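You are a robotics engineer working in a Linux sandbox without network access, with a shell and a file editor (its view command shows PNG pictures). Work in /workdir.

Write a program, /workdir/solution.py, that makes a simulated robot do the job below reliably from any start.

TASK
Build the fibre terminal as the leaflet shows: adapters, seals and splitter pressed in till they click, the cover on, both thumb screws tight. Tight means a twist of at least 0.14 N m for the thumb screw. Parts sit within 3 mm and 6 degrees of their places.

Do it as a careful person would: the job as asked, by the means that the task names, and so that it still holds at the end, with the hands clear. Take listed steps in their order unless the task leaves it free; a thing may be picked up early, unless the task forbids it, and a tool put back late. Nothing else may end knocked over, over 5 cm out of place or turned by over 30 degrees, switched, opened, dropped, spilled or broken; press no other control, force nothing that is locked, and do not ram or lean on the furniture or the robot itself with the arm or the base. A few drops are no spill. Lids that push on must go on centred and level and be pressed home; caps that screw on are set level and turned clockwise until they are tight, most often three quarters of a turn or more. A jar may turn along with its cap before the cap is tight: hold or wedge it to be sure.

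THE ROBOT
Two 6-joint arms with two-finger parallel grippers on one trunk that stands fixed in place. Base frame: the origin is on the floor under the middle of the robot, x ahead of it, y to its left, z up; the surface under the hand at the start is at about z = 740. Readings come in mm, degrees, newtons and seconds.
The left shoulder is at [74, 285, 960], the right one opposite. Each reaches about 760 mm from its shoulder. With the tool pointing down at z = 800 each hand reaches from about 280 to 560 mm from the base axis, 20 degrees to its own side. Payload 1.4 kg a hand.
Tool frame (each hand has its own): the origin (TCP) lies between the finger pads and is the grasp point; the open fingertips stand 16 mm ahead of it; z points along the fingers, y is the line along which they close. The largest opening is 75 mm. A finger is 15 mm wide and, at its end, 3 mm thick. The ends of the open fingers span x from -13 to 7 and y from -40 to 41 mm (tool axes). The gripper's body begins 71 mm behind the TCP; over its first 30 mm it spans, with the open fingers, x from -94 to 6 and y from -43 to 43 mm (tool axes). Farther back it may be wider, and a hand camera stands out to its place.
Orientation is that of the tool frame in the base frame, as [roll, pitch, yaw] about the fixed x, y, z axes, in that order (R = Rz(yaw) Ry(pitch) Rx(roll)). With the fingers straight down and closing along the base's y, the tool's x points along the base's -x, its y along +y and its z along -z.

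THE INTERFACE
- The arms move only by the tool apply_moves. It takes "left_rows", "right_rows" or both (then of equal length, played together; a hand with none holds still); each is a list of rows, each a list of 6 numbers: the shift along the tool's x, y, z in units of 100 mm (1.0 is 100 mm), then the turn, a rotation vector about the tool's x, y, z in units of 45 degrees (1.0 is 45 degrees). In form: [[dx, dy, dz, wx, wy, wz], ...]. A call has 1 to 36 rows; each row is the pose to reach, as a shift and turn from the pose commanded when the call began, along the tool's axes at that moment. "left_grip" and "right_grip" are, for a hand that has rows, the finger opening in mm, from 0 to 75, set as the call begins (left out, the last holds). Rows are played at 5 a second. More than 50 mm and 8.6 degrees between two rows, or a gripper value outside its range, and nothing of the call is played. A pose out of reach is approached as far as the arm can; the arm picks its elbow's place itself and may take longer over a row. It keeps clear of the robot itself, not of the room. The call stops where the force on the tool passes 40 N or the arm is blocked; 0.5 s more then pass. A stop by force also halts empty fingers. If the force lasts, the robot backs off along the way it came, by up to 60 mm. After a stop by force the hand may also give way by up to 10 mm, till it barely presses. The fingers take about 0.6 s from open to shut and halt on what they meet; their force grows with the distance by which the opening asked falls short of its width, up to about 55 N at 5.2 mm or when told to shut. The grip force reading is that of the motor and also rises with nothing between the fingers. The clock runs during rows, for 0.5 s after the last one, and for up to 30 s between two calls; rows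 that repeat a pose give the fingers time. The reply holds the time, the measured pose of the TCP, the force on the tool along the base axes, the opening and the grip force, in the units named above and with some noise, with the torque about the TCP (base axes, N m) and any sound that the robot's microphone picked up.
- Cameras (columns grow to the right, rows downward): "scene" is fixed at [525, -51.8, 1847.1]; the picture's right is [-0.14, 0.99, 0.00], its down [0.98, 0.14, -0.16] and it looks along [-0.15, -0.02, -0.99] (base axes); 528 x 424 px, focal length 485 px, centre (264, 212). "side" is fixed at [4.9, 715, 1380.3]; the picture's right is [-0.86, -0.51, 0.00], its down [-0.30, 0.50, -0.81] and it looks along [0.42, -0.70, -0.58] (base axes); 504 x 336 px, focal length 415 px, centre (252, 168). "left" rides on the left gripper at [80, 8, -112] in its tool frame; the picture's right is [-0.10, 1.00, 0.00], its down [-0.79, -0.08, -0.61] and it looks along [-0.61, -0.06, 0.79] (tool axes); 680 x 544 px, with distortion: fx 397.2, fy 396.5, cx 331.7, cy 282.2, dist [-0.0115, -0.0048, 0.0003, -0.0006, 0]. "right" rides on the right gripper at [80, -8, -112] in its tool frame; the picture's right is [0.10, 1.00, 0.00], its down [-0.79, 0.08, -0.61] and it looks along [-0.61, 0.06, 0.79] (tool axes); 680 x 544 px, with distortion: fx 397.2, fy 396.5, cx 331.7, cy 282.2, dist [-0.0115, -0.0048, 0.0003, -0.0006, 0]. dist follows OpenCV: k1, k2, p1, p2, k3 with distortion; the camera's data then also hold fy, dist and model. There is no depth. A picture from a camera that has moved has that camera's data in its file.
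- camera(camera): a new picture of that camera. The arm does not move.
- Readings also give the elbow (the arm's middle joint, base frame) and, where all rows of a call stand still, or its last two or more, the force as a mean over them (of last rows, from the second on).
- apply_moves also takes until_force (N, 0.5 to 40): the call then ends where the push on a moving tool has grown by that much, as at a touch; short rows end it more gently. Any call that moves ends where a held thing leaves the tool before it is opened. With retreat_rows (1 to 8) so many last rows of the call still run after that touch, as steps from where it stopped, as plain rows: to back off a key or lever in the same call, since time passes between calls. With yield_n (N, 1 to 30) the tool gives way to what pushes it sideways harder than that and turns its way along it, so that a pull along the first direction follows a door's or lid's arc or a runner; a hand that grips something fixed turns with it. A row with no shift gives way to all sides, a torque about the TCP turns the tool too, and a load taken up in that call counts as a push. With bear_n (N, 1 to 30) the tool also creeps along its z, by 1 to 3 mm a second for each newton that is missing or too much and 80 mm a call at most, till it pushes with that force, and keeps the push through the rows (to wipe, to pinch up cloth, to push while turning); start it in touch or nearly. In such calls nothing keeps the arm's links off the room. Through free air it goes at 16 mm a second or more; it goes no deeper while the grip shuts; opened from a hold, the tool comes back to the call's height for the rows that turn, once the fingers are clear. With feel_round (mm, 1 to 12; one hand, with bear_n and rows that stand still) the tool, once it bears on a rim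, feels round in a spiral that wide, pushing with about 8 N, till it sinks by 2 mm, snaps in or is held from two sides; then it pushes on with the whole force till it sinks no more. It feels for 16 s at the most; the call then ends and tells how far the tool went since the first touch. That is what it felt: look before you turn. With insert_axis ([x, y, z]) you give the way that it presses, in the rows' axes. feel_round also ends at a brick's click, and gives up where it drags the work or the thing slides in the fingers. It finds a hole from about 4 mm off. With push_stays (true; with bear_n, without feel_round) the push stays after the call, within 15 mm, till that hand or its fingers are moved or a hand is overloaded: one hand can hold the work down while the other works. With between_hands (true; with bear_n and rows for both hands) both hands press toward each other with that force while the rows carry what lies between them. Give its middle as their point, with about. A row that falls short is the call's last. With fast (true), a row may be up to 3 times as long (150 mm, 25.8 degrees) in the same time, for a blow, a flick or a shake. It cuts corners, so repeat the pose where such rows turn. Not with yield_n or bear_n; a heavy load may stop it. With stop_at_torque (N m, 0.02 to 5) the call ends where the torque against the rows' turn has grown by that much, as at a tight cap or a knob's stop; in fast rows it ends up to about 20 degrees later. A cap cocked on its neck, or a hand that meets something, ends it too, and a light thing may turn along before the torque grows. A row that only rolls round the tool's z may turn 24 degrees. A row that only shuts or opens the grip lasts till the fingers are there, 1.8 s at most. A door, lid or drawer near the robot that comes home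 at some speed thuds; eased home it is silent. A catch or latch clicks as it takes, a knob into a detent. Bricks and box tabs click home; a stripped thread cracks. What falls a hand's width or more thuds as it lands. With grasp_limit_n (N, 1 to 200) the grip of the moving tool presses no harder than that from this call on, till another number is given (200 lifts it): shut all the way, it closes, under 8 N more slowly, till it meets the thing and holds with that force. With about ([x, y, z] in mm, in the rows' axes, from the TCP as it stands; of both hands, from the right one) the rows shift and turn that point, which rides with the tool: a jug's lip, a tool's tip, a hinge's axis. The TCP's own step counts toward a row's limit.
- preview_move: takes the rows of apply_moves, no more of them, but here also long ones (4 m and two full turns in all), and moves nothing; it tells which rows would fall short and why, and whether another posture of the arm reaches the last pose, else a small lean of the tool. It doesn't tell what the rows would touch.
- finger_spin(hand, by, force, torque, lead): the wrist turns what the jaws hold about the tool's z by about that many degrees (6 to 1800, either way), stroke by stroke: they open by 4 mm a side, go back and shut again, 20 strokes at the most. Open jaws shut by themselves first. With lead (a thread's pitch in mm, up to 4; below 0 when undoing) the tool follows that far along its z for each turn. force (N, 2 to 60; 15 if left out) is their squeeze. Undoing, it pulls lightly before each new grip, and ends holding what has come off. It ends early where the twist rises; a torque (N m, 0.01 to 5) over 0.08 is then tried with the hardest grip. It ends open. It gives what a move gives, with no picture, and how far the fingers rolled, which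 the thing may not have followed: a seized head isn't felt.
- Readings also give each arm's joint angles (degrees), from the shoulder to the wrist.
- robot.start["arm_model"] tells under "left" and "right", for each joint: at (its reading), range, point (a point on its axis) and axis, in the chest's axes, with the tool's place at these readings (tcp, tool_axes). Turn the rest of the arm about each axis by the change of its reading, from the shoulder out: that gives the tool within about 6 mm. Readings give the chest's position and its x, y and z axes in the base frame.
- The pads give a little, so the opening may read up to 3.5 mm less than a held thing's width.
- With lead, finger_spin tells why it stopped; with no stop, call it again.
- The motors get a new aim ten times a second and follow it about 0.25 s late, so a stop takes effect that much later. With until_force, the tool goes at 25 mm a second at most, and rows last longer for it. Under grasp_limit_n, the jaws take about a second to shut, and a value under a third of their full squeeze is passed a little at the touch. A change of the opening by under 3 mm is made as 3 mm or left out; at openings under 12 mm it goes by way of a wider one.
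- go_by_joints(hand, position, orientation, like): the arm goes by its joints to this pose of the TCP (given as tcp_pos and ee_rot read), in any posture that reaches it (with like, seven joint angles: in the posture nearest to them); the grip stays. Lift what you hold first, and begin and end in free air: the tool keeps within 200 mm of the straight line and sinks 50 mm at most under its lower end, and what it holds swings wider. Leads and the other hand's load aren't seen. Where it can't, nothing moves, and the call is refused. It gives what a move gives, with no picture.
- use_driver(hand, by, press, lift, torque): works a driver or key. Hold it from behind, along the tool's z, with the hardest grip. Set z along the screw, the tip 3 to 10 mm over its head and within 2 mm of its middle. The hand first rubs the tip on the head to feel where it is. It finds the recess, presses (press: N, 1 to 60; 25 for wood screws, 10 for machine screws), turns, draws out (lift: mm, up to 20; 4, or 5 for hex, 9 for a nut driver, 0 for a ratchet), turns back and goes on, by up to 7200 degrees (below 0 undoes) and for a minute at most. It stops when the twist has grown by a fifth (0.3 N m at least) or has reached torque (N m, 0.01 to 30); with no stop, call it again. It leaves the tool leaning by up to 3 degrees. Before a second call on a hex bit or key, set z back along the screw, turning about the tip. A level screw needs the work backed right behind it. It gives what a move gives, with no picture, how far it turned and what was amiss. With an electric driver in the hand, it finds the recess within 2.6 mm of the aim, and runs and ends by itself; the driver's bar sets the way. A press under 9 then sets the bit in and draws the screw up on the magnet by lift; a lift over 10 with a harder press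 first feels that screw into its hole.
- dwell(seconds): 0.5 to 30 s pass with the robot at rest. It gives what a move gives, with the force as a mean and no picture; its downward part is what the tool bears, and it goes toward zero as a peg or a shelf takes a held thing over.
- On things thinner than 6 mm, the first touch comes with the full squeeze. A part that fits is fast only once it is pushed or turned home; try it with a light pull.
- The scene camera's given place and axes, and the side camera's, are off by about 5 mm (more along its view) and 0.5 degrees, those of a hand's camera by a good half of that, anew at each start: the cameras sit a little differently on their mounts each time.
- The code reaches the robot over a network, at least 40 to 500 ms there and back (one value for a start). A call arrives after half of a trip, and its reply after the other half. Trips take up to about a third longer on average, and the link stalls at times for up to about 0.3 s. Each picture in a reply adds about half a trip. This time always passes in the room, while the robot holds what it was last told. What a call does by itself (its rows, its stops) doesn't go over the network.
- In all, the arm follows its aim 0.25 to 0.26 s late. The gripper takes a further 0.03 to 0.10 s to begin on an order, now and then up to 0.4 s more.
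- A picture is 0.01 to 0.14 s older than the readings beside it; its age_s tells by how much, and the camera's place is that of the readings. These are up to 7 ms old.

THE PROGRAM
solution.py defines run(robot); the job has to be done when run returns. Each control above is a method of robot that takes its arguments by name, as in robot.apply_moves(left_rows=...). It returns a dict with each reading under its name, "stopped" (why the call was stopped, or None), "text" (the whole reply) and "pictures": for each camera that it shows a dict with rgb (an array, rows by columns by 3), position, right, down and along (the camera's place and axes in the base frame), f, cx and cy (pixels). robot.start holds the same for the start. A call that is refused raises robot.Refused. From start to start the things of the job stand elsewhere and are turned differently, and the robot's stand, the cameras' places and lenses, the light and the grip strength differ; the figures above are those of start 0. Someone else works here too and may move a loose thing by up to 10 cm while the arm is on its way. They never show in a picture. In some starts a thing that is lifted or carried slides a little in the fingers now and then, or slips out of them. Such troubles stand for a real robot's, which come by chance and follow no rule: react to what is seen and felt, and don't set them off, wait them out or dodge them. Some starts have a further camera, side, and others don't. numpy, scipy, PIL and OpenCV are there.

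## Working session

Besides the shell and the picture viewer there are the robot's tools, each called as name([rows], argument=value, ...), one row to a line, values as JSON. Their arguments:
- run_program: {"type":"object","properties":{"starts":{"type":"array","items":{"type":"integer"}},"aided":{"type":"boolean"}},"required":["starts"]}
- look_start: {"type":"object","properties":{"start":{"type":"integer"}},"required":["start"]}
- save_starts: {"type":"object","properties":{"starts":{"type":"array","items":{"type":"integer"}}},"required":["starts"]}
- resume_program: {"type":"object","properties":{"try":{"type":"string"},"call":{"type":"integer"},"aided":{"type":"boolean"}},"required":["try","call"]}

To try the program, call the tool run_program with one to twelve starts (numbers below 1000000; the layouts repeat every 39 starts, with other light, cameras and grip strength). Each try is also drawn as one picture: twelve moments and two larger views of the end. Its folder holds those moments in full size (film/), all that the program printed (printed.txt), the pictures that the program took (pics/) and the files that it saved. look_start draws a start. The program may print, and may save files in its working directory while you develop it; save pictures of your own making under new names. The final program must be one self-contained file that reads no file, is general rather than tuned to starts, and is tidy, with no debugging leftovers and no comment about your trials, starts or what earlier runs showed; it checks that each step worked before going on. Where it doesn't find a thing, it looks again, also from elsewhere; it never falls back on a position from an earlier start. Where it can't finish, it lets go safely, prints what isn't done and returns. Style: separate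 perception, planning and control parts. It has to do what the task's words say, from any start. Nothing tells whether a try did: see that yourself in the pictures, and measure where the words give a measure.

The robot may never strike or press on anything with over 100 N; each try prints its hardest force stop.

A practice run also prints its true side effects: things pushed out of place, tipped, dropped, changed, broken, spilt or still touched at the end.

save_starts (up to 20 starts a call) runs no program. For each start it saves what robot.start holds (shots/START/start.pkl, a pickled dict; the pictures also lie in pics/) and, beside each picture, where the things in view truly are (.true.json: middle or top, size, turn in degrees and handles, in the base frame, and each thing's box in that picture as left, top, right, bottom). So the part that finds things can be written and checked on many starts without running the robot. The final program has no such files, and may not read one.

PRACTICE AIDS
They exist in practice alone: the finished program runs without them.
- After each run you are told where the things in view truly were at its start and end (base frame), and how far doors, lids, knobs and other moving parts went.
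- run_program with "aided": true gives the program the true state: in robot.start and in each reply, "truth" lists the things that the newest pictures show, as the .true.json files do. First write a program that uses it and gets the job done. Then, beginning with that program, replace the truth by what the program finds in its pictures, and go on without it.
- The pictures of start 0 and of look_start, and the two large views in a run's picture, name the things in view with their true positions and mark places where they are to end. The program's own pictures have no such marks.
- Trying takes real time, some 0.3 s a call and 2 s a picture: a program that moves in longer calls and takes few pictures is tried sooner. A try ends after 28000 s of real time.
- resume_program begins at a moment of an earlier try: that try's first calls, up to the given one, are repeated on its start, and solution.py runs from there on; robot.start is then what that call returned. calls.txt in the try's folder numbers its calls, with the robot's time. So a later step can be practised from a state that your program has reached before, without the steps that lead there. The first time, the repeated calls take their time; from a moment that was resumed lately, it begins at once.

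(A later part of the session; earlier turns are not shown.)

```bash
cd /workdir; cat dev/rig.py; cat dev/load.py; cat dev/offline.py; cat tmp/t2.py; cat tmp/sum2.sh
```

```text
"""experiment harness (aided)"""
import sys,pickle,time,os
sys.path.insert(0,'/workdir/dev')
from load import load; load(globals(),['a_','b_','c_','d_','e_','f_','g_','h_'])
np.set_printoptions(linewidth=200,suppress=True,precision=2)
CASE=case_shape()
SH={'flanged adapter':adapter_shape(),'cable seal':seal_shape(),'thumb screw':screw_shape(),'splitter cassette':splitter_shape(),'desiccant capsule':capsule_shape(),'slack spool':spool_shape(),'splice deck':deck_shape(),'terminal cover':cover_shape(),'screw holder':holder_shape(),'terminal case':CASE}
def truth_poses(t):
    x,y,z=t['centre'];n=t['name']
    if n=='cable seal': return [planar(x,y,746.65,t['yaw'])@turn(2,b)@turn(0,90)@shift(z=-8.2) for b in (0,180)]
    if n=='thumb screw': return [planar(x,y,750.7,t['yaw']+b)@turn(0,90)@shift(z=-1) for b in (0,180)]
    return [planar(x,y,740,t['yaw'])]
class Rig:
    def __init__(s,robot):
        s.r=robot;s.f=open('log.txt','a');s.n=0;s.rec=[]
        s.cal=Calibration();s.arm={h:Arm(robot,h,s.cal) for h in SIDES}
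        s.mount={h:find_mount(h,robot.start['pictures'][h],75)[0] for h in SIDES}
        s.hide=[];s.shape=CASE
    def log(s,*a): print(*a,file=s.f,flush=True)
    def save(s,name):
        r,f=s.r,s.f;s.r=s.f=None
        for a in s.arm.values(): a.robot=None;a.reply={k:v for k,v in a.reply.items() if k!='pictures'}
        pickle.dump(s,open(name+'.rig','wb'));s.r,s.f=r,f
        for a in s.arm.values(): a.robot=r
        s.log('SAVED',name,'t',max(a.reply['time_s'] for a in s.arm.values()))
    @staticmethod
    def restore(path,robot):
        import glob
        s=pickle.load(open(glob.glob('/workdir/runs/'+path+'.rig')[0],'rb'));s.r=robot;s.f=open('log.txt','a')
        for a in s.arm.values(): a.robot=robot;a.note(robot.start)
        return s
    def park(s):
        for h,sd in SIDES.items(): s.arm[h].jump(backward(h,pointing_down((330,-400*sd,930))))
    def scene(s):
        o=s.r.camera(camera='scene');s.truth=o.get('truth');return o
    def things(s,name): return [t for t in s.truth if t['name']==name]
    def view(s,h,tag=None):
        a=s.arm[h];o=s.r.camera(camera=h);v=View(o['pictures'][h]);hide_hand(v,s.mount[h],a.width);v.pose=a.pose@s.mount[h];v.truth=o.get('truth');v.hand=h
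        s.n+=1;v.tag='%03d_%s'%(s.n,tag or 'v')
        pickle.dump(dict(pic=o['pictures'][h],hand=h,width=a.width,pose=a.pose,mount=s.mount[h],read=a.read,joints=a.joints,truth=v.truth,case=s.cal.landmark('case') if 'case' in s.cal.slots else None),open(v.tag+'.pkl','wb'))
        return v
    def see_case(s,v,mask=None,quiet=False):
        h=v.hand;a=s.arm[h];M=s.mount[h]
        exp,cov=s.cal.expect(h,a.joints,'case');g=inverse(M)@exp;wide=cov*4+spread([1,1,1,.3,.3,.3])
        doubt=np.sqrt(np.trace(cov[:3,:3]))
        if doubt>2.5:
            f=search(v,s.shape,[g@turn(2,d) for d in ((-8,-4,0,4,8) if doubt>8 else (0,))],wide,int(min(70,doubt*5)),mask)
        else: f=refine(v,s.shape,g,g,wide,(6,4,2.5,1.5,1.5),mask)
        if f.quality>0.55:
            f=refine(v,s.shape,f.pose,f.pose,spread([20,20,20,5,5,5]),(1.5,1.5),mask)
            before=a.pose;ok=s.cal.observe(h,a.joints,'case',M@f.pose,f.cov);v.pose=a.pose@M
            if not quiet: s.log(v.tag,'case q %.2f n %d doubt %.1f'%(f.quality,f.count,doubt),'innov',pose_error(s.cal.landmark('case')@inverse(M@f.pose),before),'case',s.cal.state[s.cal.slots['case']])
        else: s.log(v.tag,'case LOST q %.2f'%f.quality)
        return f
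    def aim(s,h,point,dist,yaw,tilt):
        T=pointing_down((0,0,0),yaw,tilt);cam=T@s.mount[h]
        return shift(*(np.array(point)-carry(cam,(0,-0.15*dist,dist))))@T
    def go(s,h,pose,grip=None):
        a=s.arm[h];q=a.joints_for(pose)
        if joint_room(q)<0: raise Trouble('unreachable %s'%q)
        return a.follow([q],grip)
    def calibrate(s,h,n=7):
        C=s.cal.landmark('case');c=C[:3,3]+[0,0,30];a=s.arm[h];rad=heading(c-shoulder(h));cands=[]
        for dy in range(-100,101,20):
            for tilt in (-25,-10,0,15,30):
                for dist in (260,330,400):
                    T=s.aim(h,c,dist,rad+dy,tilt);q=backward(h,T)
                    if joint_room(q)>10 and T[2,3]>830 and T[0,3]<620 and T[1,3]*SIDES[h]<120 and T[0,3]>250: cands.append((q,T,abs(dy)+abs(tilt)+abs(dist-330)/10))
        ch=[min(cands,key=lambda c:c[2])]
        while len(ch)<n: ch.append(max(cands,key=lambda c:min(np.linalg.norm(c[0]-o[0]) for o in ch)))
        todo=ch[1:];ch=ch[:1]
        while todo: k=int(np.argmin([np.linalg.norm(c[0]-ch[-1][0]) for c in todo]));ch.append(todo.pop(k))
        for q,T,_ in ch: s.go(h,T);s.see_case(s.view(h,'cal'))
    def begin(s,hands=('right',)):
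        s.park();s.scene();t=s.things('terminal case')[0]
        s.cal.place_landmark('case',truth_poses(t)[0],(3,3,0.5))
        for h in hands:
            s.calibrate(h)
            if h=='left': s.go(h,pointing_down((330,400,930)))
    def see_part(s,v,name,guesses,doubt=(6,6,1,.4,.4,6)):
        P=guesses[0];level=inverse(P)@frame(None,P[:3,3]);cov=spread(doubt,level)
        fs=[search(v,SH[name],[inverse(v.pose)@g],spread(doubt,inverse(g)@frame(None,g[:3,3])),int(doubt[0]*4+4)) for g in guesses]
        f=max(fs,key=lambda f:f.quality);W=v.pose@f.pose
        s.log(v.tag,name,'q',[round(x.quality,2) for x in fs],'moved',pose_error(W,guesses[[x is f for x in fs].index(True)]));return W
    def see_held(s,v,name,grasp,doubt=(1.5,.4,1.5,.5,4,.5)):
        M=s.mount[v.hand];g=inverse(M)@grasp
        f=search(v,SH[name],[g],spread(doubt,inverse(grasp)),8);G=M@f.pose
        s.log(v.tag,'held',name,'q %.2f n %d'%(f.quality,f.count),'moved(tool)',pose_error(G,grasp),'sd',np.sqrt(np.diag(f.cov)));return G
    def state(s,h,tag=''):
        a=s.arm[h];o=a.reply
        s.log(tag,'t',o['time_s'],'F',a.force,'T',o[h+'_ft_torque'],'w',a.width,o[h+'_grasp_force'],'cmd-q',a.command-a.read,o['stopped'] or '',{k:v for k,v in o.items() if not k.startswith(('left_','right_','chest','time','text','stopped','pictures','truth'))} or '')
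    def best_yaw(s,h,pose,opts=(0,180)):
        return max((pose@turn(2,o) for o in opts),key=lambda T:joint_room(backward(h,T))-0.1*abs(backward(h,T)[5]))
    def settle(s,h,pose,tol=0.7,n=3):
        a=s.arm[h]
        for _ in range(n):
            e=pose_error(pose,a.pose)
            if np.linalg.norm(e[:3])<tol: break
            a.follow([a.joints_for(pose)])
        return pose_error(a.pose,pose)
    def pick(s,name,P,grasp,opening,h='right',opts=(0,180),**kw):
        """grasp: tool in the part frame"""
        a=s.arm[h];Ps=P if isinstance(P,list) else [P];P=Ps[0]
        T=s.best_yaw(h,P@grasp,opts)
        s.go(h,raised(a.pose,max(0,850-a.pose[2,3])));s.go(h,raised(T,80),opening);a.line(raised(T,40))
        P=s.see_part(s.view(h,'part'),name,Ps);T=s.best_yaw(h,P@grasp,opts)
        a.line(raised(T,20));s.log(' settle',s.settle(h,raised(T,20),1.0));P=s.see_part(s.view(h,'part'),name,[P],(2,2,1,.4,.4,2));T=s.best_yaw(h,P@grasp,opts)
        a.line(T,10);s.log(' settle',s.settle(h,T,1.0));a.grip(0,**kw);s.state(h,'closed');G=inverse(a.pose)@P;s.log(' G',to_twist(G))
        G[1,3]=0 if abs(G[1,3])<4 and abs(inverse(grasp)[1,3])<0.1 else G[1,3]
        a.line(raised(T,60));s.state(h,'lifted')
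        return s.see_held(s.view(h,'held'),name,G,(1.5,.4,.5,.5,2,.5))
    def lean(s,h,q,point,F):
        return np.degrees(np.degrees(jacobian(h,q,point)[:3]).T@np.array(F,float)/1000/JOINT_STIFFNESS)
    def bear(s,h,poses,point,F,hold=1):
        a=s.arm[h];Q=[a.joints_for(T) for T in poses];p=a.steps([q+s.lean(h,q,point,F) for q in Q]);ok=a.play(p+p[-1:]*hold)
        if 'heard' in a.reply: s.log('  HEARD',a.reply['heard'])
        return ok
    def look_over(s,h,G,box,tag='hover',doubt=(.5,.5,.3)):
        v=s.view(h,tag);m=v.hidden.copy();v.hide(carry(inverse(s.mount[h])@G,list(itertools.product(*box))),3,m)
        s.cal.loosen('case',doubt);s.see_case(v,m);return v
    def room(s,h,T,up=50): return min(joint_room(backward(h,T)),joint_room(backward(h,raised(T,up))))
    def choose(s,h,P,grasps,goals):
        best=max(((min(s.room(h,P@gr,80),s.room(h,Q@gr),15)-0.03*angle_between((Q@gr)[:3,2],-Z),i,j) for i,gr in enumerate(grasps) for j,Q in enumerate(goals)))
        s.log('choose',best);return grasps[best[1]],best[2]
    def put(s,h,G,Q,opening):
        a=s.arm[h];T=Q@inverse(G);s.go(h,raised(a.pose,max(0,830-a.pose[2,3])));s.go(h,raised(T,50));a.line(raised(T,10),15);a.line(raised(T,-1.5),5,free=False)
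        s.log('put',pose_error(a.pose@G,Q));a.grip(opening);a.line(raised(a.pose,50),10)
    def insert(s,h,G,seat,mouth,box,lead=0,half=0,tol=(.3,.3),forces=(0,4,8,12,16,20,25),opening=40,sink=5):
        a=s.arm[h];M=lambda:s.cal.landmark('case')@seat@shift(z=mouth);sd=np.sign(G[0,0]) if lead else 1;pt=carry(G,(sd*half,0,0));x0=half-2 if lead else 0
        def tool(x,y,z,th): return M()@shift(sd*x,y,z)@turn(1,sd*th)@shift(-sd*half)@inverse(G)
        def tip(): return carry(inverse(M())@a.pose,pt)*[sd,1,1]
        s.go(h,tool(x0,0,45,lead));a.line(tool(x0,0,12,lead),12);s.look_over(h,G,box,doubt=(3,3,2))
        for k in range(6):
            a.line(tool(x0,0,3,lead),8);s.look_over(h,G,box);a.tries=0
            miss=a.aim(pt,M()@shift(sd*x0),tol);R=[tip()];a.dip(pt,R[0][2]+sink);R.append(tip());s.log('TAP',k,a.tries,miss,*R,a.force)
            if R[-1][2]<-2: break
            if k==0: s.view(h,'stuck')
            a.line(raised(a.pose,8),8)
        else: s.log('not sunk');a.line(tool(x0,0,-3,lead),3,free=False)
        y=R[-1][1]
        if lead:
            a.follow([a.joints_for(tool(x0+5*u,y,-5,lead)) for u in (.33,.67,1)],free=False);s.log('slid',tip())
            a.follow([a.joints_for(tool(x0+5,y,-5,lead*(1-u))) for u in np.linspace(0,1,6)[1:]],free=False);s.log('upright',tip())
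        x,y,z=tip()
        a.line(tool(x,y,-mouth,0),4,free=False)
        for F in forces:
            a.press(tool(x,y,-mouth,0),G[:3,3],F);s.log('press',F,tip()+[0,0,mouth],a.force,a.reply.get('heard'))
            if 'heard' in a.reply and F>3: break
        a.press(tool(x,y,-mouth,0),G[:3,3],0);s.log('rest',tip()+[0,0,mouth]);a.grip(opening);a.line(raised(a.pose,50),10);v=s.view(h,'after');s.cal.loosen('case',(3,3,2));s.see_case(v);return v
def trunk(h,q):
    F=joint_frames(h,q);return min(F[3][0,3],F[4][0,3],carry(F[-1],[(0,0,0),(80,0,-112),(-94,43,-85),(-94,-43,-85)])[:,0].min())
def _room(s,h,T,up=50):
    q=backward(h,T);r=min(joint_room(q),joint_room(backward(h,raised(T,up))))
    return r if r<0 else min(r,trunk(h,q)-195)
Rig.room=_room
import glob,sys
sys.path.insert(0,'/workdir')
def load(ns,names):
    for n in names:
        for f in sorted(glob.glob('/workdir/src/%s*.py'%n)): exec(compile(open(f).read(),f,'exec'),ns)
import sys,time; sys.path.insert(0,'/workdir/dev')
from load import load
def trace(*a,**k):
    if VERB: print(*a,*['%s=%s'%(n,np.round(v,2) if not isinstance(v,(str,type(None))) else v) for n,v in k.items()])
VERB=False
load(globals(),['a_','b_','c_','d_','e_','f_','g_','i_','j_','k_','l_','m_'])
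from tools_common import *
np.set_printoptions(linewidth=200,suppress=True,precision=2)
KIND={'flanged adapter':ADAPTER,'cable seal':SEAL,'thumb screw':SCREW,'splitter cassette':SPLITTER,'desiccant capsule':CAPSULE,'slack spool':SPOOL,'splice deck':DECK,'terminal cover':COVER,'screw holder':HOLDER,'terminal case':CASE}
def world_of(s,rng=None):
    w=World(Calibration());ts=[t for t in truth(s) if t['name'] in KIND]
    v=View(start(s)['pictures']['scene'])
    for t in ts:
        k=KIND[t['name']];x,y,z=t['centre']
        if k is CASE: w.calibration.place_landmark(planar(x,y,TABLE,t['yaw']),(1,1,1));continue
        rest=k.rests[1] if t['tilt'] else k.rests[0]
        w.loose.append(Thing(k,rest,planar(x,y,TABLE+(3.5 if z==754 else 0),t['yaw']+(180*rng.integers(2) if rng and k is SEAL else 0))))
        if k is SCREW: w.loose[-1].spot=w.loose[-1].spot@shift(0,-1)
        w.trodden|=footprint(w.loose[-1].points)
    w.trodden|=footprint(w.case.points)
    w.chart_table(v)
    # what the arms hide at the start is seen later
    P=Chart(v).paints;w.table|=largest(grown(grown(P['table']|grown(P['black'],40)&(GRID[...,0]>400),-4),4));w.table|=(GRID[...,0]<600)&(GRID[...,0]>400)&(GRID[...,1]>-480)
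    return w
def draw(w,terr=None,S=1):
    terr=terr or Terrain(w);h=terr.height-TABLE
    im=np.full((*CHART_SIZE,3),120,np.uint8);im[w.table]=(200,200,200);im[terr.ground]=(220,255,220)
    m=h>0;im[m]=np.stack([255-np.clip(h*4,0,255),np.zeros_like(h),np.clip(h*4,0,255)],-1)[m]
    return np.ascontiguousarray(im[::-1,::-1])
import sys; sys.path.insert(0,'/workdir/dev')
from offline import *
import offline
def desc(h): return '%s%s%d%s%s(%.1f)'%(h.hand[0].upper(),'x' if h.grasp.exact else '',round(np.degrees(np.arcsin(h.grasp.take[2,0]))*-1),'f' if h.grasp.start!=h.grasp.end else '','s' if h.grasp.askew else '',h.cost)
def do(w,h):
    t=h.thing
    if t.kind is CASE: w.calibration.place_landmark(h.spot,(1,1,1))
    else: t.rest,t.spot=h.grasp.end,h.spot
ims=[]
for s in map(int,sys.argv[1:]):
    t0=time.time();w=world_of(s,np.random.default_rng(s));out=[];im0=draw(w);n=0
    for spot,way in filter(None,[case_place(w)]):
        barred=grown(footprint(carry(spot,CASE.points)),10)
        for t in way:
            h=plan_hop(w,[t],seats_of(t.kind),spot,barred,True)
            if h is None: out.append('NOCLEAR '+t.kind.name);continue
            out.append('clr '+t.kind.name+desc(h));do(w,h);n+=1
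        for k in range(4):
            h=Planner(w,w.case).next_hop(spot[None])
            if h is None: out.append('NOCASE');break
            out.append('case'+desc(h)+str(h.spot[:2,3]));do(w,h);n+=1
            if h.goal is not None: break
        break
    im1=draw(w);t1=time.time()
    for step in STEPS:
        kind=step[0].kind;out.append('|'+kind.name[:4])
        for k in range(12):
            seats=[x for x in step if x not in w.filled]
            if not seats: break
            hs=list(filter(None,[plan_hop(w,w.of_kind(kind),seats,w.case.spot)]))
            if not hs: out.append('FAIL' if w.of_kind(kind) else 'none');break
            h=min(hs,key=lambda h:h.cost);out.append(desc(h));n+=1
            if h.goal is None: do(w,h)
            else: w.loose.remove(h.thing);w.filled.append(seats[h.goal])
        else: out.append('LOOP')
    print(s,'n',n,'t %.0f %.0f'%(t1-t0,time.time()-t1),' '.join(out),flush=True)
    cv2.putText(im0,str(s),(3,24),0,0.9,(0,0,255));ims+=[im0,im1]
cv2.imwrite('tmp/a%s.png'%sys.argv[1],montage(ims,6,0.55))
export OMP_NUM_THREADS=1 OPENBLAS_NUM_THREADS=1
(python tmp/t2.py $1 > tmp/o0.txt 2>&1 & python tmp/t2.py $2 > tmp/o1.txt 2>&1; wait); cat tmp/o0.txt tmp/o1.txt | python -c "
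import sys,re
for l in sys.stdin:
    p=l.strip().split('|');print(p[0].strip()[:170],'|',' '.join(x for x in p[1:] if re.search('FAIL|LOOP|none',x) or any(float(c)>8.5 for c in re.findall(r'\(([\d.]+)\)',x))))"
```

```bash
cd /workdir; cat solution.py; cat tools_common.py; cat dev/viz.py; ls runs | tail -20; ls runs/028* | head -60; cat runs/028*/log.txt | head -80
```

```text
import sys,traceback; sys.path.insert(0,'/workdir/dev')
from rig import *
def run(robot):
    h='left';g=Rig.restore('021_start12/s2',robot);a=g.arm[h];C=lambda:g.cal.landmark('case')
    def main():
        P=C();grs=[pointing_down((-93.5,0,14+16),y,0) for y in (90,-90)];goals=[planar(495,45,740,heading(P[:3,0])+d) for d in (55,-55)]
        gr,j=g.choose(h,P,grs,goals);T=P@gr
        g.go(h,raised(a.pose,max(0,850-a.pose[2,3])));g.go(h,raised(T,70),20);a.line(raised(T,35));g.see_case(g.view(h,'wall'));T=C()@gr;a.line(T,10);g.settle(h,T);a.grip(0,grasp_limit_n=200);g.state(h,'closed')
        G=inverse(a.pose)@C();a.line(raised(T,45),10);g.state(h,'lifted');v=g.view(h,'lifted');g.log([t for t in v.truth if 'case' in t['name']],pose_error(a.pose,raised(T,45)))
        G=g.see_held(v,'terminal case',G,(2,1,2,2,2,2));T=goals[j]@inverse(G)
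        a.line(raised(T,45));a.line(raised(T,8),10);a.line(raised(T,-3),4,free=False);g.state(h,'down');a.grip(20);a.line(raised(a.pose,50),10)
        g.cal.place_landmark('case',goals[j],(4,4,2));g.see_case(g.view(h,'after'));g.go(h,pointing_down((330,400,930)))
    try: main()
    except Exception: g.log(traceback.format_exc()[-400:])
import json,pickle,glob,os
import numpy as np, cv2
def truth(s):
    things=[]
    for f in sorted(glob.glob('shots/%d/pics/*.true.json'%s)):
        for t in json.load(open(f))['things']:
            if not any(u['name']==t['name'] and u['centre']==t['centre'] for u in things): things.append(t)
    return things
def start(s): return pickle.load(open('shots/%d/start.pkl'%s,'rb'))
def montage(ims,cols,scale=1.0):
    ims=[cv2.resize(i,None,fx=scale,fy=scale,interpolation=cv2.INTER_AREA if scale<1 else cv2.INTER_CUBIC) for i in ims]
    h=max(i.shape[0] for i in ims); w=max(i.shape[1] for i in ims)
    rows=(len(ims)+cols-1)//cols
    out=np.zeros((rows*h,cols*w,3),np.uint8)
    for k,i in enumerate(ims):
        out[(k//cols)*h:(k//cols)*h+i.shape[0],(k%cols)*w:(k%cols)*w+i.shape[1]]=i
    return out
def shot(run,tag): return pickle.load(open((glob.glob('/workdir/runs/%s/%s.pkl'%(run,tag))+glob.glob('/workdir/runs/%s*/%s.pkl'%(run,tag)))[0],'rb'))
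def bgr(d): return np.ascontiguousarray(d['pic']['rgb'][:,:,::-1])
def gamma(im,g): return (255*(im/255.)**g).astype(np.uint8)
def crop(im,c,r,s):
    M=np.array([[s,0,r*s-c[0]*s],[0,s,r*s-c[1]*s]],float)
    return cv2.warpAffine(im,M,(int(2*r*s),int(2*r*s)),flags=cv2.INTER_CUBIC)
def centre_of(d,name,k=0):
    b=[t for t in d['truth'] if t['name']==name][k]
    P=d['pic'];v=np.array(b['centre'])-P['position']
    return np.array([P['cx']+P['f']*v@P['right']/(v@P['along']),P['cy']+P['f']*v@P['down']/(v@P['along'])])
from tools_common import *
def overlay(ns,view,items,scale=2,box=None,g=1.0,mask=None):
    im=gamma(view.rgb[:,:,::-1].clip(0,255),g)
    im=cv2.resize(im,None,fx=scale,fy=scale,interpolation=cv2.INTER_CUBIC)
    for shape,pose in items:
        e=ns['visible_edges'](view,shape,pose,mask)
        if not len(e.points): continue
        _,px,n=e.in_picture(view,pose)
        off,st=ns['match_edges'](view,px,n,e.contrast,1.5)
        for p,o,s in zip(px,off,st):
            c=(0,160,0) if abs(o)<0.6 and s>0.3 else ((255,0,0) if abs(o)<1.5 and s>0.3 else (0,0,255))
            q=(p+0.5)*scale-0.5
            cv2.circle(im,(int(round(q[0]*8)),int(round(q[1]*8))),9,c,-1,cv2.LINE_AA,3)
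    if box is not None: im=im[int(box[1]*scale):int(box[3]*scale),int(box[0]*scale):int(box[2]*scale)]
    return np.ascontiguousarray(im)
def ortho(ns,view,pose,z,x0,x1,y0,y1,s=6,grid=10):
    xs=np.arange(x0,x1,1/s);ys=np.arange(y1,y0,-1/s)
    P=np.stack([*np.meshgrid(xs,ys),np.full((len(ys),len(xs)),z)],-1)
    px=view.project(ns['carry'](pose,P)).astype(np.float32)
    im=cv2.remap(view.rgb,px,None,cv2.INTER_CUBIC).clip(0,255).astype(np.uint8)[:,:,::-1].copy()
    for x in range(int(np.ceil(x0/grid))*grid,int(x1),grid):
        for y in range(int(np.ceil(y0/grid))*grid,int(y1),grid):
            cv2.drawMarker(im,(int(round((x-x0)*s)),int(round((y1-y)*s))),(0,0,255),cv2.MARKER_CROSS,5,1)
        cv2.putText(im,str(x),(int((x-x0)*s)-10,12),0,0.35,(255,0,0))
    for y in range(int(np.ceil(y0/grid))*grid,int(y1),grid): cv2.putText(im,str(y),(2,int((y1-y)*s)+4),0,0.35,(255,0,0))
    return im
015_start1
015_start14
016_start14
017_start14
018_start1
018_start14
019_start1
019_start14
020_start1
021_start1
021_start12
022_start12
023_start0
023_start12
024_start12
025_start12
026_start12
027_start12
028_start12
029_start12
061_over.pkl
062_t.pkl
063_t.pkl
064_t.pkl
065_t.pkl
066_t.pkl
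067_t.pkl
calls.txt
film
film.png
log.txt
pics
printed.txt
solution.py
061_over thumb screw q [0.96] moved [ 2.21  1.2   0.01  0.16  0.04 -5.02]
S [-69.39   2.1   42.01  -0.05   0.15  -5.02]
  55 T 0.29 lag7 -2.45  
  50 T 0.49 lag7 -2.95  
  45 T 0.3 lag7 -2.78  
  40 T 0.41 lag7 -2.36  
[([425.0, 38.0, 787.0], -96.0), ([432.0, 106.0, 783.0], -42.0)]
  35 T 0.2 lag7 -2.08  
  30 T 0.16 lag7 -1.42  
  25 T 0.09 lag7 -0.98  
  20 T 0.17 lag7 -1.49  
[([425.0, 39.0, 787.0], -96.0), ([432.0, 106.0, 783.0], -43.0)]
  15 T 0.36 lag7 -2.68  
  10 T 0.43 lag7 -3.39  
  5 T 0.44 lag7 -3.47  
  0 T 0.39 lag7 -3.31  
[([425.0, 39.0, 787.0], -96.0), ([432.0, 107.0, 783.0], -52.0)]
  -5 T 0.42 lag7 -2.80  
  -10 T 0.33 lag7 -2.77  
  -15 T 0.21 lag7 -2.12  
  -20 T 0.18 lag7 -1.55  
[([425.0, 39.0, 787.0], -97.0), ([432.0, 107.0, 783.0], -57.0)]
  -25 T 0.13 lag7 -0.93  
  -30 T 0.26 lag7 -1.55  
  -35 T 0.37 lag7 -3.11  
  -40 T 0.43 lag7 -3.25  
[([425.0, 39.0, 787.0], -97.0), ([432.0, 107.0, 783.0], -60.0)]
  -45 T 0.39 lag7 -3.44  
  -50 T 0.35 lag7 -2.97  
  -55 T 0.35 lag7 -2.79  
  -60 T 0.35 lag7 -1.89  
[([425.0, 39.0, 787.0], -97.0), ([433.0, 107.0, 783.0], -65.0)]
```

View /workdir/start0/pics/000_scene.png

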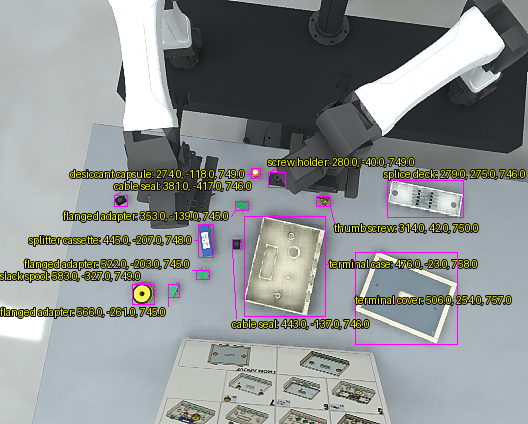

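```bash
cd /workdir; for r in 024_start12 025_start12 027_start12 028_start12; do echo "=== $r"; cat runs/$r/solution.py; done; echo; cat runs/024_start12/log.txt | tail -32; cat runs/027_start12/log.txt | tail -40
```

```text
=== 024_start12
import sys,traceback; sys.path.insert(0,'/workdir/dev')
from rig import *
def run(robot):
    h='left';g=Rig.restore('022_start12/s1',robot);a=g.arm[h];C=lambda:g.cal.landmark('case');N='thumb screw'
    def fresh(N,c):
        g.go(h,raised(a.pose,max(0,850-a.pose[2,3])));g.go(h,g.aim(h,c,260,heading(np.array(c)-shoulder(h)),-5),45);v=g.view(h,'fresh')
        return g.see_part(v,N,truth_poses(min([u for u in v.truth if u['name']==N],key=lambda u:np.linalg.norm(np.array(u['centre'])-c))))
    def grasps(P,als,depth):
        n=P[2,:3].copy();n[2]=0;n=unit(n);out=[]
        for al in als:
            for o in (1,-1):
                d=-(np.cos(np.radians(al))*n+np.sin(np.radians(al))*Z);yy=np.cross(n,Z)*o
                out.append(frame(np.column_stack([np.cross(yy,d),yy,d]),np.array([0,0,10.2])+d*(depth-16)))
        return out
    def fetch():
        P=fresh(N,g.things(N)[0]['centre']);rad=90-0
        # lay it so that the shank points away from the shoulder
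        goals=[planar(470,330,P[2,3],-heading(-P[:3,2])+y)@frame(P[:3,:3]) for y in (0,20,-20,40,-40,60,-60)]
        gr,j=g.choose(h,P,grasps(P,(0,15,-15,25,-25),6),goals)
        G=g.pick(N,P,gr,36,h,opts=(0,));g.put(h,G,goals[j],36);return goals[j]
    def start(Q,x):
        P=fresh(N,Q[:3,3]);g.log('rolled',pose_error(P,Q))
        grs=[q for q in grasps(P,(40,),4) if (P@q)[2,0]<0];seats=[shift(x,0,40)@turn(2,y) for y in range(0,360,15)]
        seats=[q for q in seats if (q@grs[0])[0,2]*x<20]
        gr,j=g.choose(h,P,grs,[C()@q for q in seats]);g.log('pick',backward(h,P@gr),'place',backward(h,C()@seats[j]@gr),'dir in case',(seats[j]@gr)[:3,2])
        G=g.pick(N,P,gr,38,h,opts=(0,));pt=carry(G,(0,0,-14));M=C()@seats[j]@shift(z=2.6);T=M@shift(z=14)@inverse(G);tip=lambda:carry(inverse(M)@a.pose,pt)
        g.go(h,raised(a.pose,70));g.go(h,raised(T,70));a.line(raised(T,12),12);g.view(h,'hover');a.line(raised(T,4),8);g.log(a.aim(pt,M,(.3,.3)),tip());g.view(h,'aimed')
        a.dip(pt,tip()[2]+5);g.log('dip',tip(),a.force)
        for d in (-8,-14,-20): a.line(raised(T,d),4,free=False);g.log('down',d,tip(),a.force,a.reply.get('heard'))
        g.view(h,'down');a.grip(34);a.line(a.pose@shift(z=-40),10);v=g.view(h,'left');g.log([t for t in v.truth if t['name'] in (N,'terminal cover')])
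    try: start(fetch(),-68)
    except Exception: g.log(traceback.format_exc()[-400:])
    g.save('screw')
=== 025_start12
import sys,traceback; sys.path.insert(0,'/workdir/dev')
from rig import *
def run(robot):
    h='left';g=Rig.restore('024_start12/screw',robot);a=g.arm[h];C=lambda:g.cal.landmark('case');N='thumb screw'
    def main():
        S=C()@shift(-68,0,47);rad=heading(S[:3,3]-shoulder(h))
        tool=lambda S,yaw,dz=0:pointing_down(S[:3,3]+[0,0,6+16+dz],rad+yaw)
        g.go(h,raised(a.pose,40));g.go(h,tool(S,0,60),34);a.line(tool(S,0,25));v=g.view(h,'over')
        g.see_part(v,'terminal cover',[C()@shift(z=30.5)],(2,2,1,.4,.4,1));S=g.see_part(v,N,[S],(2,2,1.5,2,2,6));g.log('S',to_twist(inverse(C())@S));S=frame(None,S[:3,3])
        for k in range(9):
            a.follow([a.joints_for(tool(S,y,0 if k else min(20,(60-y)/3))) for y in np.linspace(-60 if k else 0,60,16)],grip=34);g.settle(h,tool(S,60),0.8)
            a.grip(0,grasp_limit_n=15);g.state(h,'grip');T0=a.pose
            ys=np.linspace(60,-60,17)[1:]
            for part in np.split(ys,4):
                Q=[a.joints_for(tool(S,y)) for y in part];p=[q+a.droop+g.lean(h,q,(0,0,0),(0,0,-6)) for q in Q]
                ok=a.play(p+p[-1:],stop_at_torque=0.2);o=a.reply
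                g.log('  ',k,part[-1],'T',o[h+'_ft_torque'],'F',a.force,'lag',a.command-a.read,'e',pose_error(a.pose,tool(S,part[-1])),o['stopped'] or '',o.get('heard',''))
                if not ok: break
            a.grip(34);v=g.view(h,'turned');g.log([(t['centre'],t['yaw']) for t in v.truth if t['name'] in (N,'terminal cover')])
            if not ok: break
    try: main()
    except Exception: g.log(traceback.format_exc()[-400:])
    g.save('turned')
=== 027_start12
import sys,traceback; sys.path.insert(0,'/workdir/dev')
from rig import *
def run(robot):
    h='left';g=Rig.restore('026_start12/tight',robot);a=g.arm[h];C=lambda:g.cal.landmark('case');N='thumb screw'
    def main():
        S=C()@shift(-68,0,42);rad=heading(S[:3,3]-shoulder(h))
        tool=lambda S,yaw,dz=0:pointing_down(S[:3,3]+[0,0,7+16+dz],rad+yaw)
        v=g.view(h,'over');S=g.see_part(v,N,[S],(2,2,1.5,2,2,6));g.log('S',to_twist(inverse(C())@S));S=frame(None,S[:3,3])
        def to(ys,F,**kw):
            Q=[a.joints_for(tool(S,y)) for y in ys];p=[q+a.droop+g.lean(h,q,(0,0,0),(0,0,-F)) for q in Q]
            ok=a.play(p+p[-1:],**kw);o=a.reply
            g.log('  ',k,'%.0f'%ys[-1],'T',o[h+'_ft_torque'][2],'F',a.force,'lag7 %.2f'%(a.command-a.read)[5],'e',pose_error(a.pose,tool(S,ys[-1]))[[2,5]],o['stopped'] or '',o.get('heard',''));return ok
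        for k in range(9):
            a.follow([a.joints_for(tool(S,y)) for y in np.linspace(-60,60,16)],grip=34);g.settle(h,tool(S,60),0.8)
            a.grip(0,grasp_limit_n=25);hit=False
            for y in np.arange(50,-61,-10.):
                to([y+5,y],8)
                if abs((a.command-a.read)[5])>1.3: hit=True;break
            if hit:
                for _ in range(25):
                    y-=1.5;to([y],8)
                    if abs((a.command-a.read)[5])>3.0: break
                y+=3;to([y],0)
            a.grip(34);v=g.view(h,'turned');g.log([(t['centre'],t['yaw']) for t in v.truth if t['name'] in (N,'terminal cover')])
            if hit: break
        a.line(raised(a.pose,25));v=g.view(h,'over');S=g.see_part(v,N,[S],(2,2,1.5,2,2,6));g.log('S',to_twist(inverse(C())@S))
    try: main()
    except Exception: g.log(traceback.format_exc()[-400:])
    g.save('tight')
=== 028_start12
import sys,traceback; sys.path.insert(0,'/workdir/dev')
from rig import *
def run(robot):
    h='left';g=Rig.restore('027_start12/tight',robot);a=g.arm[h];C=lambda:g.cal.landmark('case');N='thumb screw'
    def main():
        S=C()@shift(-68,0,42);rad=heading(S[:3,3]-shoulder(h))
        tool=lambda S,yaw,dz=0:pointing_down(S[:3,3]+[0,0,7+16+dz],rad+yaw)
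        a.line(tool(S,60,25));v=g.view(h,'over');S=g.see_part(v,N,[S],(2,2,1.5,2,2,6));g.log('S',to_twist(inverse(C())@S));S=frame(None,S[:3,3])
        def to(ys,F,**kw):
            Q=[a.joints_for(tool(S,y)) for y in ys];p=[q+a.droop+g.lean(h,q,(0,0,0),(0,0,-F)) for q in Q]
            ok=a.play(p+p[-1:],**kw);o=a.reply
            g.log('  %.0f'%ys[-1],'T',o[h+'_ft_torque'][2],'lag7 %.2f'%(a.command-a.read)[5],o['stopped'] or '',o.get('heard',''));return ok
        a.line(tool(S,60));g.settle(h,tool(S,60),0.8);a.grip(0,grasp_limit_n=200)
        for k,y in enumerate(np.arange(55,-61,-5.)):
            to([y],10)
            if k%4==3: v=g.view(h,'t');g.log([(t['centre'],t['yaw']) for t in v.truth if t['name'] in (N,'terminal cover')][:2])
            if 'heard' in a.reply: break
        a.grip(34);a.line(raised(a.pose,50))
    try: main()
    except Exception: g.log(traceback.format_exc()[-400:])

025_fresh thumb screw q [0.86, 0.3] moved [-0.06 -3.32 -0.07 -0.03  0.05  0.71]
choose (np.float64(14.548269809478796), 5, 6)
026_part thumb screw q [0.94] moved [-1.02  0.44  0.92 -0.05  0.07 -0.35]
 settle [ 0.28  0.69 -0.04 -0.04  0.09 -0.01]
027_part thumb screw q [0.94] moved [ 0.92 -0.1   0.72 -0.02  0.03 -0.08]
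 settle [-0.82 -0.25 -0.12  0.16  0.22 -0.12]
closed t 147.5 F [ 2.  -1.  -0.3] T [-0.05, 0.01, -0.01] w 20.6 54.6 cmd-q [-0.23 -0.03 -0.46  0.31  0.34 -0.12]  {"left joints allow a turn about the tool's z of": [190.0, -50.0]}
 G [-11.21  -1.32   7.36 -57.95  58.14 -75.51]
lifted t 148.8 F [ 0.5 -0.9 -0.7] T [-0.02, -0.01, 0.05] w 20.6 55.1 cmd-q [ 0.03 -0.06 -0.58  0.29  0.22 -0.11]  {"left joints allow a turn about the tool's z of": [190.0, -50.0]}
028_held held thumb screw q 0.84 n 70 moved(tool) [ 0.66  0.07 -0.22  0.01  0.93 -0.09] sd [0.07 0.46 0.18 0.71 0.37 0.49]
put [-1.95 -1.32  1.92 -0.06  0.38 -0.05]
029_fresh thumb screw q [0.85, 0.33] moved [-2.36  1.18 -0.31 -0.02 -0.01  0.25]
rolled [-1.86 -1.68 -0.24 -0.07 -0.04  0.25]
choose (np.float64(13.5), 0, 6)
pick [-16.47  38.65 110.13  19.91  51.35 -72.24] place [  4.69  48.74 103.55  27.94  40.    89.71] dir in case [ 0.77 -0.   -0.64]
030_part thumb screw q [0.93] moved [ 1.41 -1.28  0.4  -0.05 -0.03 -0.04]
 settle [-0.3  -0.01  0.39 -0.11  0.29  0.17]
031_part thumb screw q [0.92] moved [ 0.26 -1.01  0.1  -0.02 -0.01 -0.17]
 settle [ 0.38  0.49  0.55  0.14 -0.17 -0.2 ]
closed t 175.6 F [-0.3  0.8  2. ] T [0.07, 0.06, 0.02] w 20.6 55.0 cmd-q [ 0.28  0.46 -0.19 -0.37  0.33 -0.04]  {"left joints allow a turn about the tool's z of": [40.0, -200.0]}
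 G [ -8.19   0.35  18.08 -97.37  97.65 -45.82]
lifted t 177.1 F [ 5.4  3.3 -2.9] T [0.0, -0.03, -0.02] w 20.6 54.9 cmd-q [-0.05 -0.13 -0.7  -0.11 -0.05  0.45]  {"left joints allow a turn about the tool's z of": [40.0, -200.0]}
032_held held thumb screw q 0.94 n 39 moved(tool) [-0.65 -0.05  0.17  0.03  0.28  0.02] sd [0.12 0.23 0.42 1.61 0.49 0.49]
[0.22 0.09] [1.35 0.11 2.46]
dip [-1.99 -0.26 -3.83] [-1.5 -0.8  0.8]
down -8 [ 1.4   0.39 -6.83] [-0.4 -0.5 -0.1] None
down -14 [  0.87   0.26 -12.31] [0.9 0.3 1.8] None
down -20 [  0.62  -0.01 -13.07] [-2.2  1.6  4.4] None
[{'name': 'terminal cover', 'centre': [425.0, 37.0, 787.0], 'size': [190.0, 140.0, 35.0], 'yaw': -95.0, 'tilt': 0, 'foot_top_z': [770.0, 805.0], 'handles': [[425.0, 37.0, 795.0]]}, {'name': 'thumb screw', 'centre': [431.0, 106.0, 788.0], 'size': [22.0, 21.0, 30.0], 'yaw': -5.0, 'tilt': 0, 'foot_top_z': [773.0, 803.0]}, {'name': 'thumb screw', 'centre': [240.0, 222.0, 750.0], 'size': [22.0, 21.0, 30.0], 'yaw': -20.0, 'tilt': 90, 'foot_top_z': [740.0, 761.0]}]
SAVED screw t 200.2
058_over thumb screw q [0.97] moved [ 1.13 -0.44 -0.78  0.02  0.15 -2.48]
S [-67.66   1.16  41.22  -0.15   0.01  -2.48]
   0 50 T 0.1 F [-7.3  3.   6.8] lag7 -0.60 e [-1.51  0.73]  
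   0 40 T -0.01 F [-2.   0.9  6.6] lag7 -0.70 e [-1.56  0.83]  
   0 30 T 0.06 F [-2.6  0.4  6.3] lag7 -1.00 e [-1.73  1.22]  
   0 20 T 0.08 F [-2.2  0.7  7.1] lag7 -1.48 e [-1.87  1.71]  
   0 18 T 0.14 F [-2.6  1.1  6. ] lag7 -1.26 e [-1.9   1.51]  
   0 17 T 0.13 F [0.5 0.9 6.8] lag7 -1.46 e [-1.88  1.7 ]  
   0 16 T 0.19 F [-2.1  1.1  6.9] lag7 -1.47 e [-1.97  1.8 ]  
   0 14 T 0.16 F [ 2.1 -2.1  6.6] lag7 -1.43 e [-1.85  1.8 ]  
   0 12 T 0.11 F [-2.1  1.2  6. ] lag7 -1.66 e [-2.04  2.  ]  
   0 11 T 0.18 F [ 2.2 -0.7  7.3] lag7 -1.89 e [-1.95  2.3 ]  
   0 10 T 0.21 F [ 2.7 -2.6  5.5] lag7 -1.63 e [-1.8   2.09]  
   0 8 T 0.18 F [-2.1  0.3  6.2] lag7 -1.96 e [-2.05  2.39]  
   0 6 T 0.18 F [ 1.8 -2.   7.1] lag7 -1.89 e [-1.97  2.29]  
   0 5 T 0.19 F [-1.9  0.4  5.1] lag7 -1.79 e [-2.15  2.18]  
   0 4 T 0.19 F [-0.6 -0.9  5.9] lag7 -1.72 e [-2.04  2.18]  
   0 2 T 0.21 F [-2.1 -0.2  6. ] lag7 -1.80 e [-2.14  2.28]  
   0 0 T 0.2 F [-2.   1.1  6.1] lag7 -1.88 e [-2.13  2.38]  
   0 -1 T 0.23 F [ 0.2 -0.9  5.5] lag7 -1.93 e [-2.09  2.48]  
   0 -2 T 0.24 F [-0.9  0.   5.8] lag7 -2.01 e [-2.15  2.58]  
   0 -4 T 0.24 F [-3.3  1.2  6.5] lag7 -1.99 e [-2.17  2.57]  
   0 -6 T 0.25 F [-2.2  1.7  5.5] lag7 -2.10 e [-2.02  2.67]  
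   0 -7 T 0.24 F [-2.9  1.5  5.9] lag7 -2.16 e [-2.15  2.77]  
   0 -8 T 0.22 F [-4.6  3.2  7.7] lag7 -2.07 e [-2.17  2.57]  
   0 -10 T 0.22 F [ 2.1 -1.9  5.7] lag7 -1.96 e [-2.17  2.47]  
   0 -12 T 0.27 F [ 0.2 -0.4  5.6] lag7 -1.79 e [-2.28  2.27]  
   0 -13 T 0.21 F [ 2.  -1.1  6.1] lag7 -1.75 e [-2.29  2.27]  
   0 -14 T 0.2 F [ 0.2 -0.3  6.7] lag7 -1.72 e [-2.31  2.17]  
   0 -16 T 0.2 F [ 2.7 -1.7  6.4] lag7 -1.87 e [-2.37  2.37]  
   0 -18 T 0.22 F [ 1.4 -1.7  5.8] lag7 -1.97 e [-2.35  2.47]  
   0 -14 T -0.04 F [ 6.9 -4.6  0. ] lag7 0.58 e [-0.84 -0.29]  
[([425.0, 38.0, 787.0], -96.0), ([432.0, 106.0, 783.0], -33.0), ([240.0, 222.0, 750.0], -20.0)]
060_over thumb screw q [0.97] moved [ 1.41 -0.19 -0.46  0.07 -0.17 -0.15]
S [-67.59   2.58  40.76   0.2   -0.07  94.73]
SAVED tight t 657.5
```

```bash
cd /workdir; cat runs/021_start12/solution.py; cat runs/021_start12/log.txt | cut -c1-200 | tail -90; head -c 1500 runs/029_start12/calls.txt
```

```text
import sys,traceback; sys.path.insert(0,'/workdir/dev')
from rig import *
def run(robot):
    st=int(os.getcwd().split('start')[-1].split('_')[0]);h='right' if st==1 else 'left'
    g=Rig(robot);g.begin((h,));a=g.arm[h];C=lambda:g.cal.landmark('case')
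    def fresh(N,k=0):
        t=g.things(N)[k];g.go(h,raised(a.pose,max(0,850-a.pose[2,3])));g.go(h,g.aim(h,t['centre'],260,heading(np.array(t['centre'])-shoulder(h)),10),45);v=g.view(h,'fresh')
        return min([u for u in v.truth if u['name']==N],key=lambda u:np.linalg.norm(np.array(u['centre'])-t['centre'])),v
    def simple(N,grip_z,yaws,seats,opening,mouth,box,P=None,limit=200,**kw):
        P=truth_poses(fresh(N)[0])[0] if P is None else P
        gr,j=g.choose(h,P,[shift(z=grip_z)@pointing_down((0,0,0),o,tl)@shift(z=-16) for o in yaws for tl in (0,10,20,30)],[C()@q for q in seats])
        G=g.pick(N,P,gr,opening+8,opts=(0,),grasp_limit_n=limit)
        v=g.insert(h,G,seats[j],mouth,box,opening=opening,**kw)
        W=g.see_part(v,N,[C()@seats[j]],(1,1,2,2,2,2));g.log('SEAT',N,to_twist(inverse(C())@W));return W
    def seal(k,x):
        N='cable seal';t,v=fresh(N,k);P=g.see_part(v,N,truth_poses(t))
        up=np.sign(P[2,1]);grs=[]
        for al,o in ((47,0),(42,180)):
            d=-(np.cos(np.radians(al))*up*Y+np.sin(np.radians(al))*Z);yy=X*up*(1 if o==0 else -1)
            grs.append(frame(np.column_stack([np.cross(yy,d),yy,d]),np.array([0,0,8.2])+d*(1.5-16)))
        goals=[planar(x_,-460,740,y) for y in range(0,360,15) for x_ in (400,460)]
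        gr,j=g.choose(h,P,grs,goals);g.log('pick tool',to_twist(P@gr),backward(h,P@gr),'place',backward(h,goals[j]@gr))
        G=g.pick(N,P,gr,36,opts=(0,),grasp_limit_n=20);g.put(h,G,goals[j],32);g.view(h,'stood')
        simple(N,4,(0,180),[shift(x,68.5,20.4)@turn(2,o) for o in (0,180)],22,16.6,((-11,11),(-7,7),(0,16.5)),P=goals[j])
    def screw(k,x):
        N='thumb screw';t,v=fresh(N,k);P=g.see_part(v,N,truth_poses(t));n=P[2,:3].copy();n[2]=0;n=unit(n);grs=[]
        for al,o in ((47,1),(47,-1),(42,1),(42,-1)):
            d=-(np.cos(np.radians(al))*n+np.sin(np.radians(al))*Z);yy=np.cross(n,Z)*o
            if ((P[:3,:3]@np.cross(yy,d))[2]<0)==(al==47): grs.append(frame(np.column_stack([np.cross(yy,d),yy,d]),np.array([0,0,10.2])+d*(4-16)))
        seats=[shift(x,0,40)@turn(2,y) for y in range(0,360,15)]
        gr,j=g.choose(h,P,grs,[C()@q for q in seats]);g.log('pick',backward(h,P@gr),'place',backward(h,C()@seats[j]@gr),'camera down' if (P@gr)[2,0]<0 else 'camera up')
        G=g.pick(N,P,gr,38,opts=(0,));pt=carry(G,(0,0,-14));M=C()@seats[j];T=M@shift(z=14)@inverse(G);tip=lambda:carry(inverse(M)@a.pose,pt)
        g.go(h,raised(a.pose,30));g.go(h,raised(T,50));a.line(raised(T,12),12);g.view(h,'hover');a.line(raised(T,4),8);g.log(a.aim(pt,M,(.3,.3)),tip());g.view(h,'aimed')
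        a.dip(pt,tip()[2]+5);g.log('dip',tip(),a.force);a.line(raised(T,-14),4,free=False);g.log('down',tip(),a.force,a.reply.get('heard'));g.view(h,'down')
        a.grip(34);a.line(a.pose@shift(z=-40),10);g.view(h,'left');g.save('screw%d'%k)
    if st==1: steps=[lambda:seal(0,60),lambda:simple('slack spool',3,range(0,360,20),[shift(-24,-14,4)@turn(2,o) for o in range(0,360,30)],52,18,((-22,22),(-22,22),(0,18)),limit=15,forces=(0,3,6))]
    else: steps=[lambda:simple('splice deck',2,(0,180),[shift(0,0,23.1)@turn(2,o) for o in (0,180)],60,14,((-82,82),(-26,26),(0,12)),limit=25,forces=(0,3,6)),
       lambda:simple('terminal cover',18,(0,180),[shift(0,0,28)@turn(2,o) for o in (0,180)],26,9,((-95,95),(-70,70),(0,12)),forces=(0,3,6,10)),lambda:screw(0,68)]
    for i,f in enumerate(steps):
        try: f()
        except Exception: g.log(traceback.format_exc()[-300:])
        g.save('s%d'%i)
001_cal case q 0.87 n 687 doubt 14.5 innov [ 1.08  2.83 -0.13  3.66 -0.6   1.24] case [425.05  36.51 -95.02]
002_cal case q 0.80 n 754 doubt 3.0 innov [ 1.79 -0.17  1.75 -0.38 -0.16 -0.19] case [424.95  36.21 -94.9 ]
003_cal case q 0.82 n 819 doubt 2.3 innov [ 0.05  0.52 -2.23 -0.02 -0.02 -0.31] case [424.76  36.25 -94.9 ]
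004_cal case q 0.81 n 793 doubt 1.9 innov [ 0.07  1.78 -2.18  0.32 -0.21 -0.01] case [424.64  36.2  -94.87]
005_cal case q 0.83 n 818 doubt 1.6 innov [ 0.61  0.08 -0.14 -0.12 -0.15  0.09] case [424.58  36.19 -94.86]
006_cal case q 0.88 n 675 doubt 1.6 innov [-0.62 -0.46  0.35  0.19 -0.39  0.11] case [424.59  36.19 -94.87]
007_cal case q 0.81 n 753 doubt 1.7 innov [ 0.14  1.08 -0.35 -0.39 -0.17  0.15] case [424.57  36.16 -94.88]
choose (np.float64(12.776090631162816), 0, 0)
                                         ~~~~^^^^^^^^^^^^^^^^^^^^^^^^
  File "/workdir/dev/rig.py", line 60, in go
    if joint_room(q)<0: raise Trouble('unreachable %s'%q)
                        ^^^^^^^^^^^^^^^^^^^^^^^^^^^^^^^^^
rig.Trouble: unreachable [ 64.27  77.29   0.78 101.58  90.07 154.25]

SAVED s0 t 33.6
choose (np.float64(15.0), 0, 0)
                                   ~~~~^^^^^^^^^^^^^^^^^^^^^^^^
  File "/workdir/dev/rig.py", line 60, in go
    if joint_room(q)<0: raise Trouble('unreachable %s'%q)
                        ^^^^^^^^^^^^^^^^^^^^^^^^^^^^^^^^^
rig.Trouble: unreachable [  52.71   79.66 -114.96  216.23   90.07   52.69]

SAVED s1 t 38.0
010_fresh thumb screw q [0.84, 0.28] moved [ 0.86 -4.18 -0.28  0.11 -0.16  2.44]
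choose (np.float64(13.56), 1, 14)
pick [ 73.04  46.34 117.59  33.68 128.99 -63.24] place [ 54.73  49.73  81.36  37.83 137.01  75.02] camera up
                                   ~~~~^^^^^^^^^^^^^^^^^^^^^^^^
  File "/workdir/dev/rig.py", line 60, in go
    if joint_room(q)<0: raise Trouble('unreachable %s'%q)
                        ^^^^^^^^^^^^^^^^^^^^^^^^^^^^^^^^^
rig.Trouble: unreachable [  73.18   24.14  135.52  -16.4   113.16 -151.95]

SAVED s2 t 43.0
1 1.6 s go_by_joints
2 3.0 s go_by_joints
3 3.1 s camera
4 6.2 s apply_moves
5 6.4 s camera
6 9.2 s apply_moves
7 9.4 s camera
8 11.8 s apply_moves
9 11.9 s camera
10 14.2 s apply_moves
11 14.4 s camera
12 16.7 s apply_moves
13 16.8 s camera
14 22.5 s apply_moves
15 22.7 s camera
16 25.6 s apply_moves
17 25.8 s camera
18 29.4 s apply_moves
19 30.5 s apply_moves
20 32.2 s apply_moves
21 32.4 s camera
22 33.6 s apply_moves
23 34.7 s apply_moves
24 36.6 s apply_moves
25 36.8 s camera
26 38.0 s apply_moves
27 39.1 s apply_moves
28 41.6 s apply_moves
29 41.8 s camera
30 43.0 s apply_moves
31 44.1 s apply_moves
32 46.2 s apply_moves
33 47.5 s apply_moves
34 47.7 s camera
35 49.6 s apply_moves
36 50.8 s apply_moves
37 52.6 s apply_moves
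38 54.6 s apply_moves
39 54.7 s camera
40 57.4 s apply_moves
41 59.1 s apply_moves
42 60.7 s apply_moves
43 63.0 s apply_moves
44 65.1 s apply_moves
45 65.3 s camera
46 68.3 s apply_moves
```

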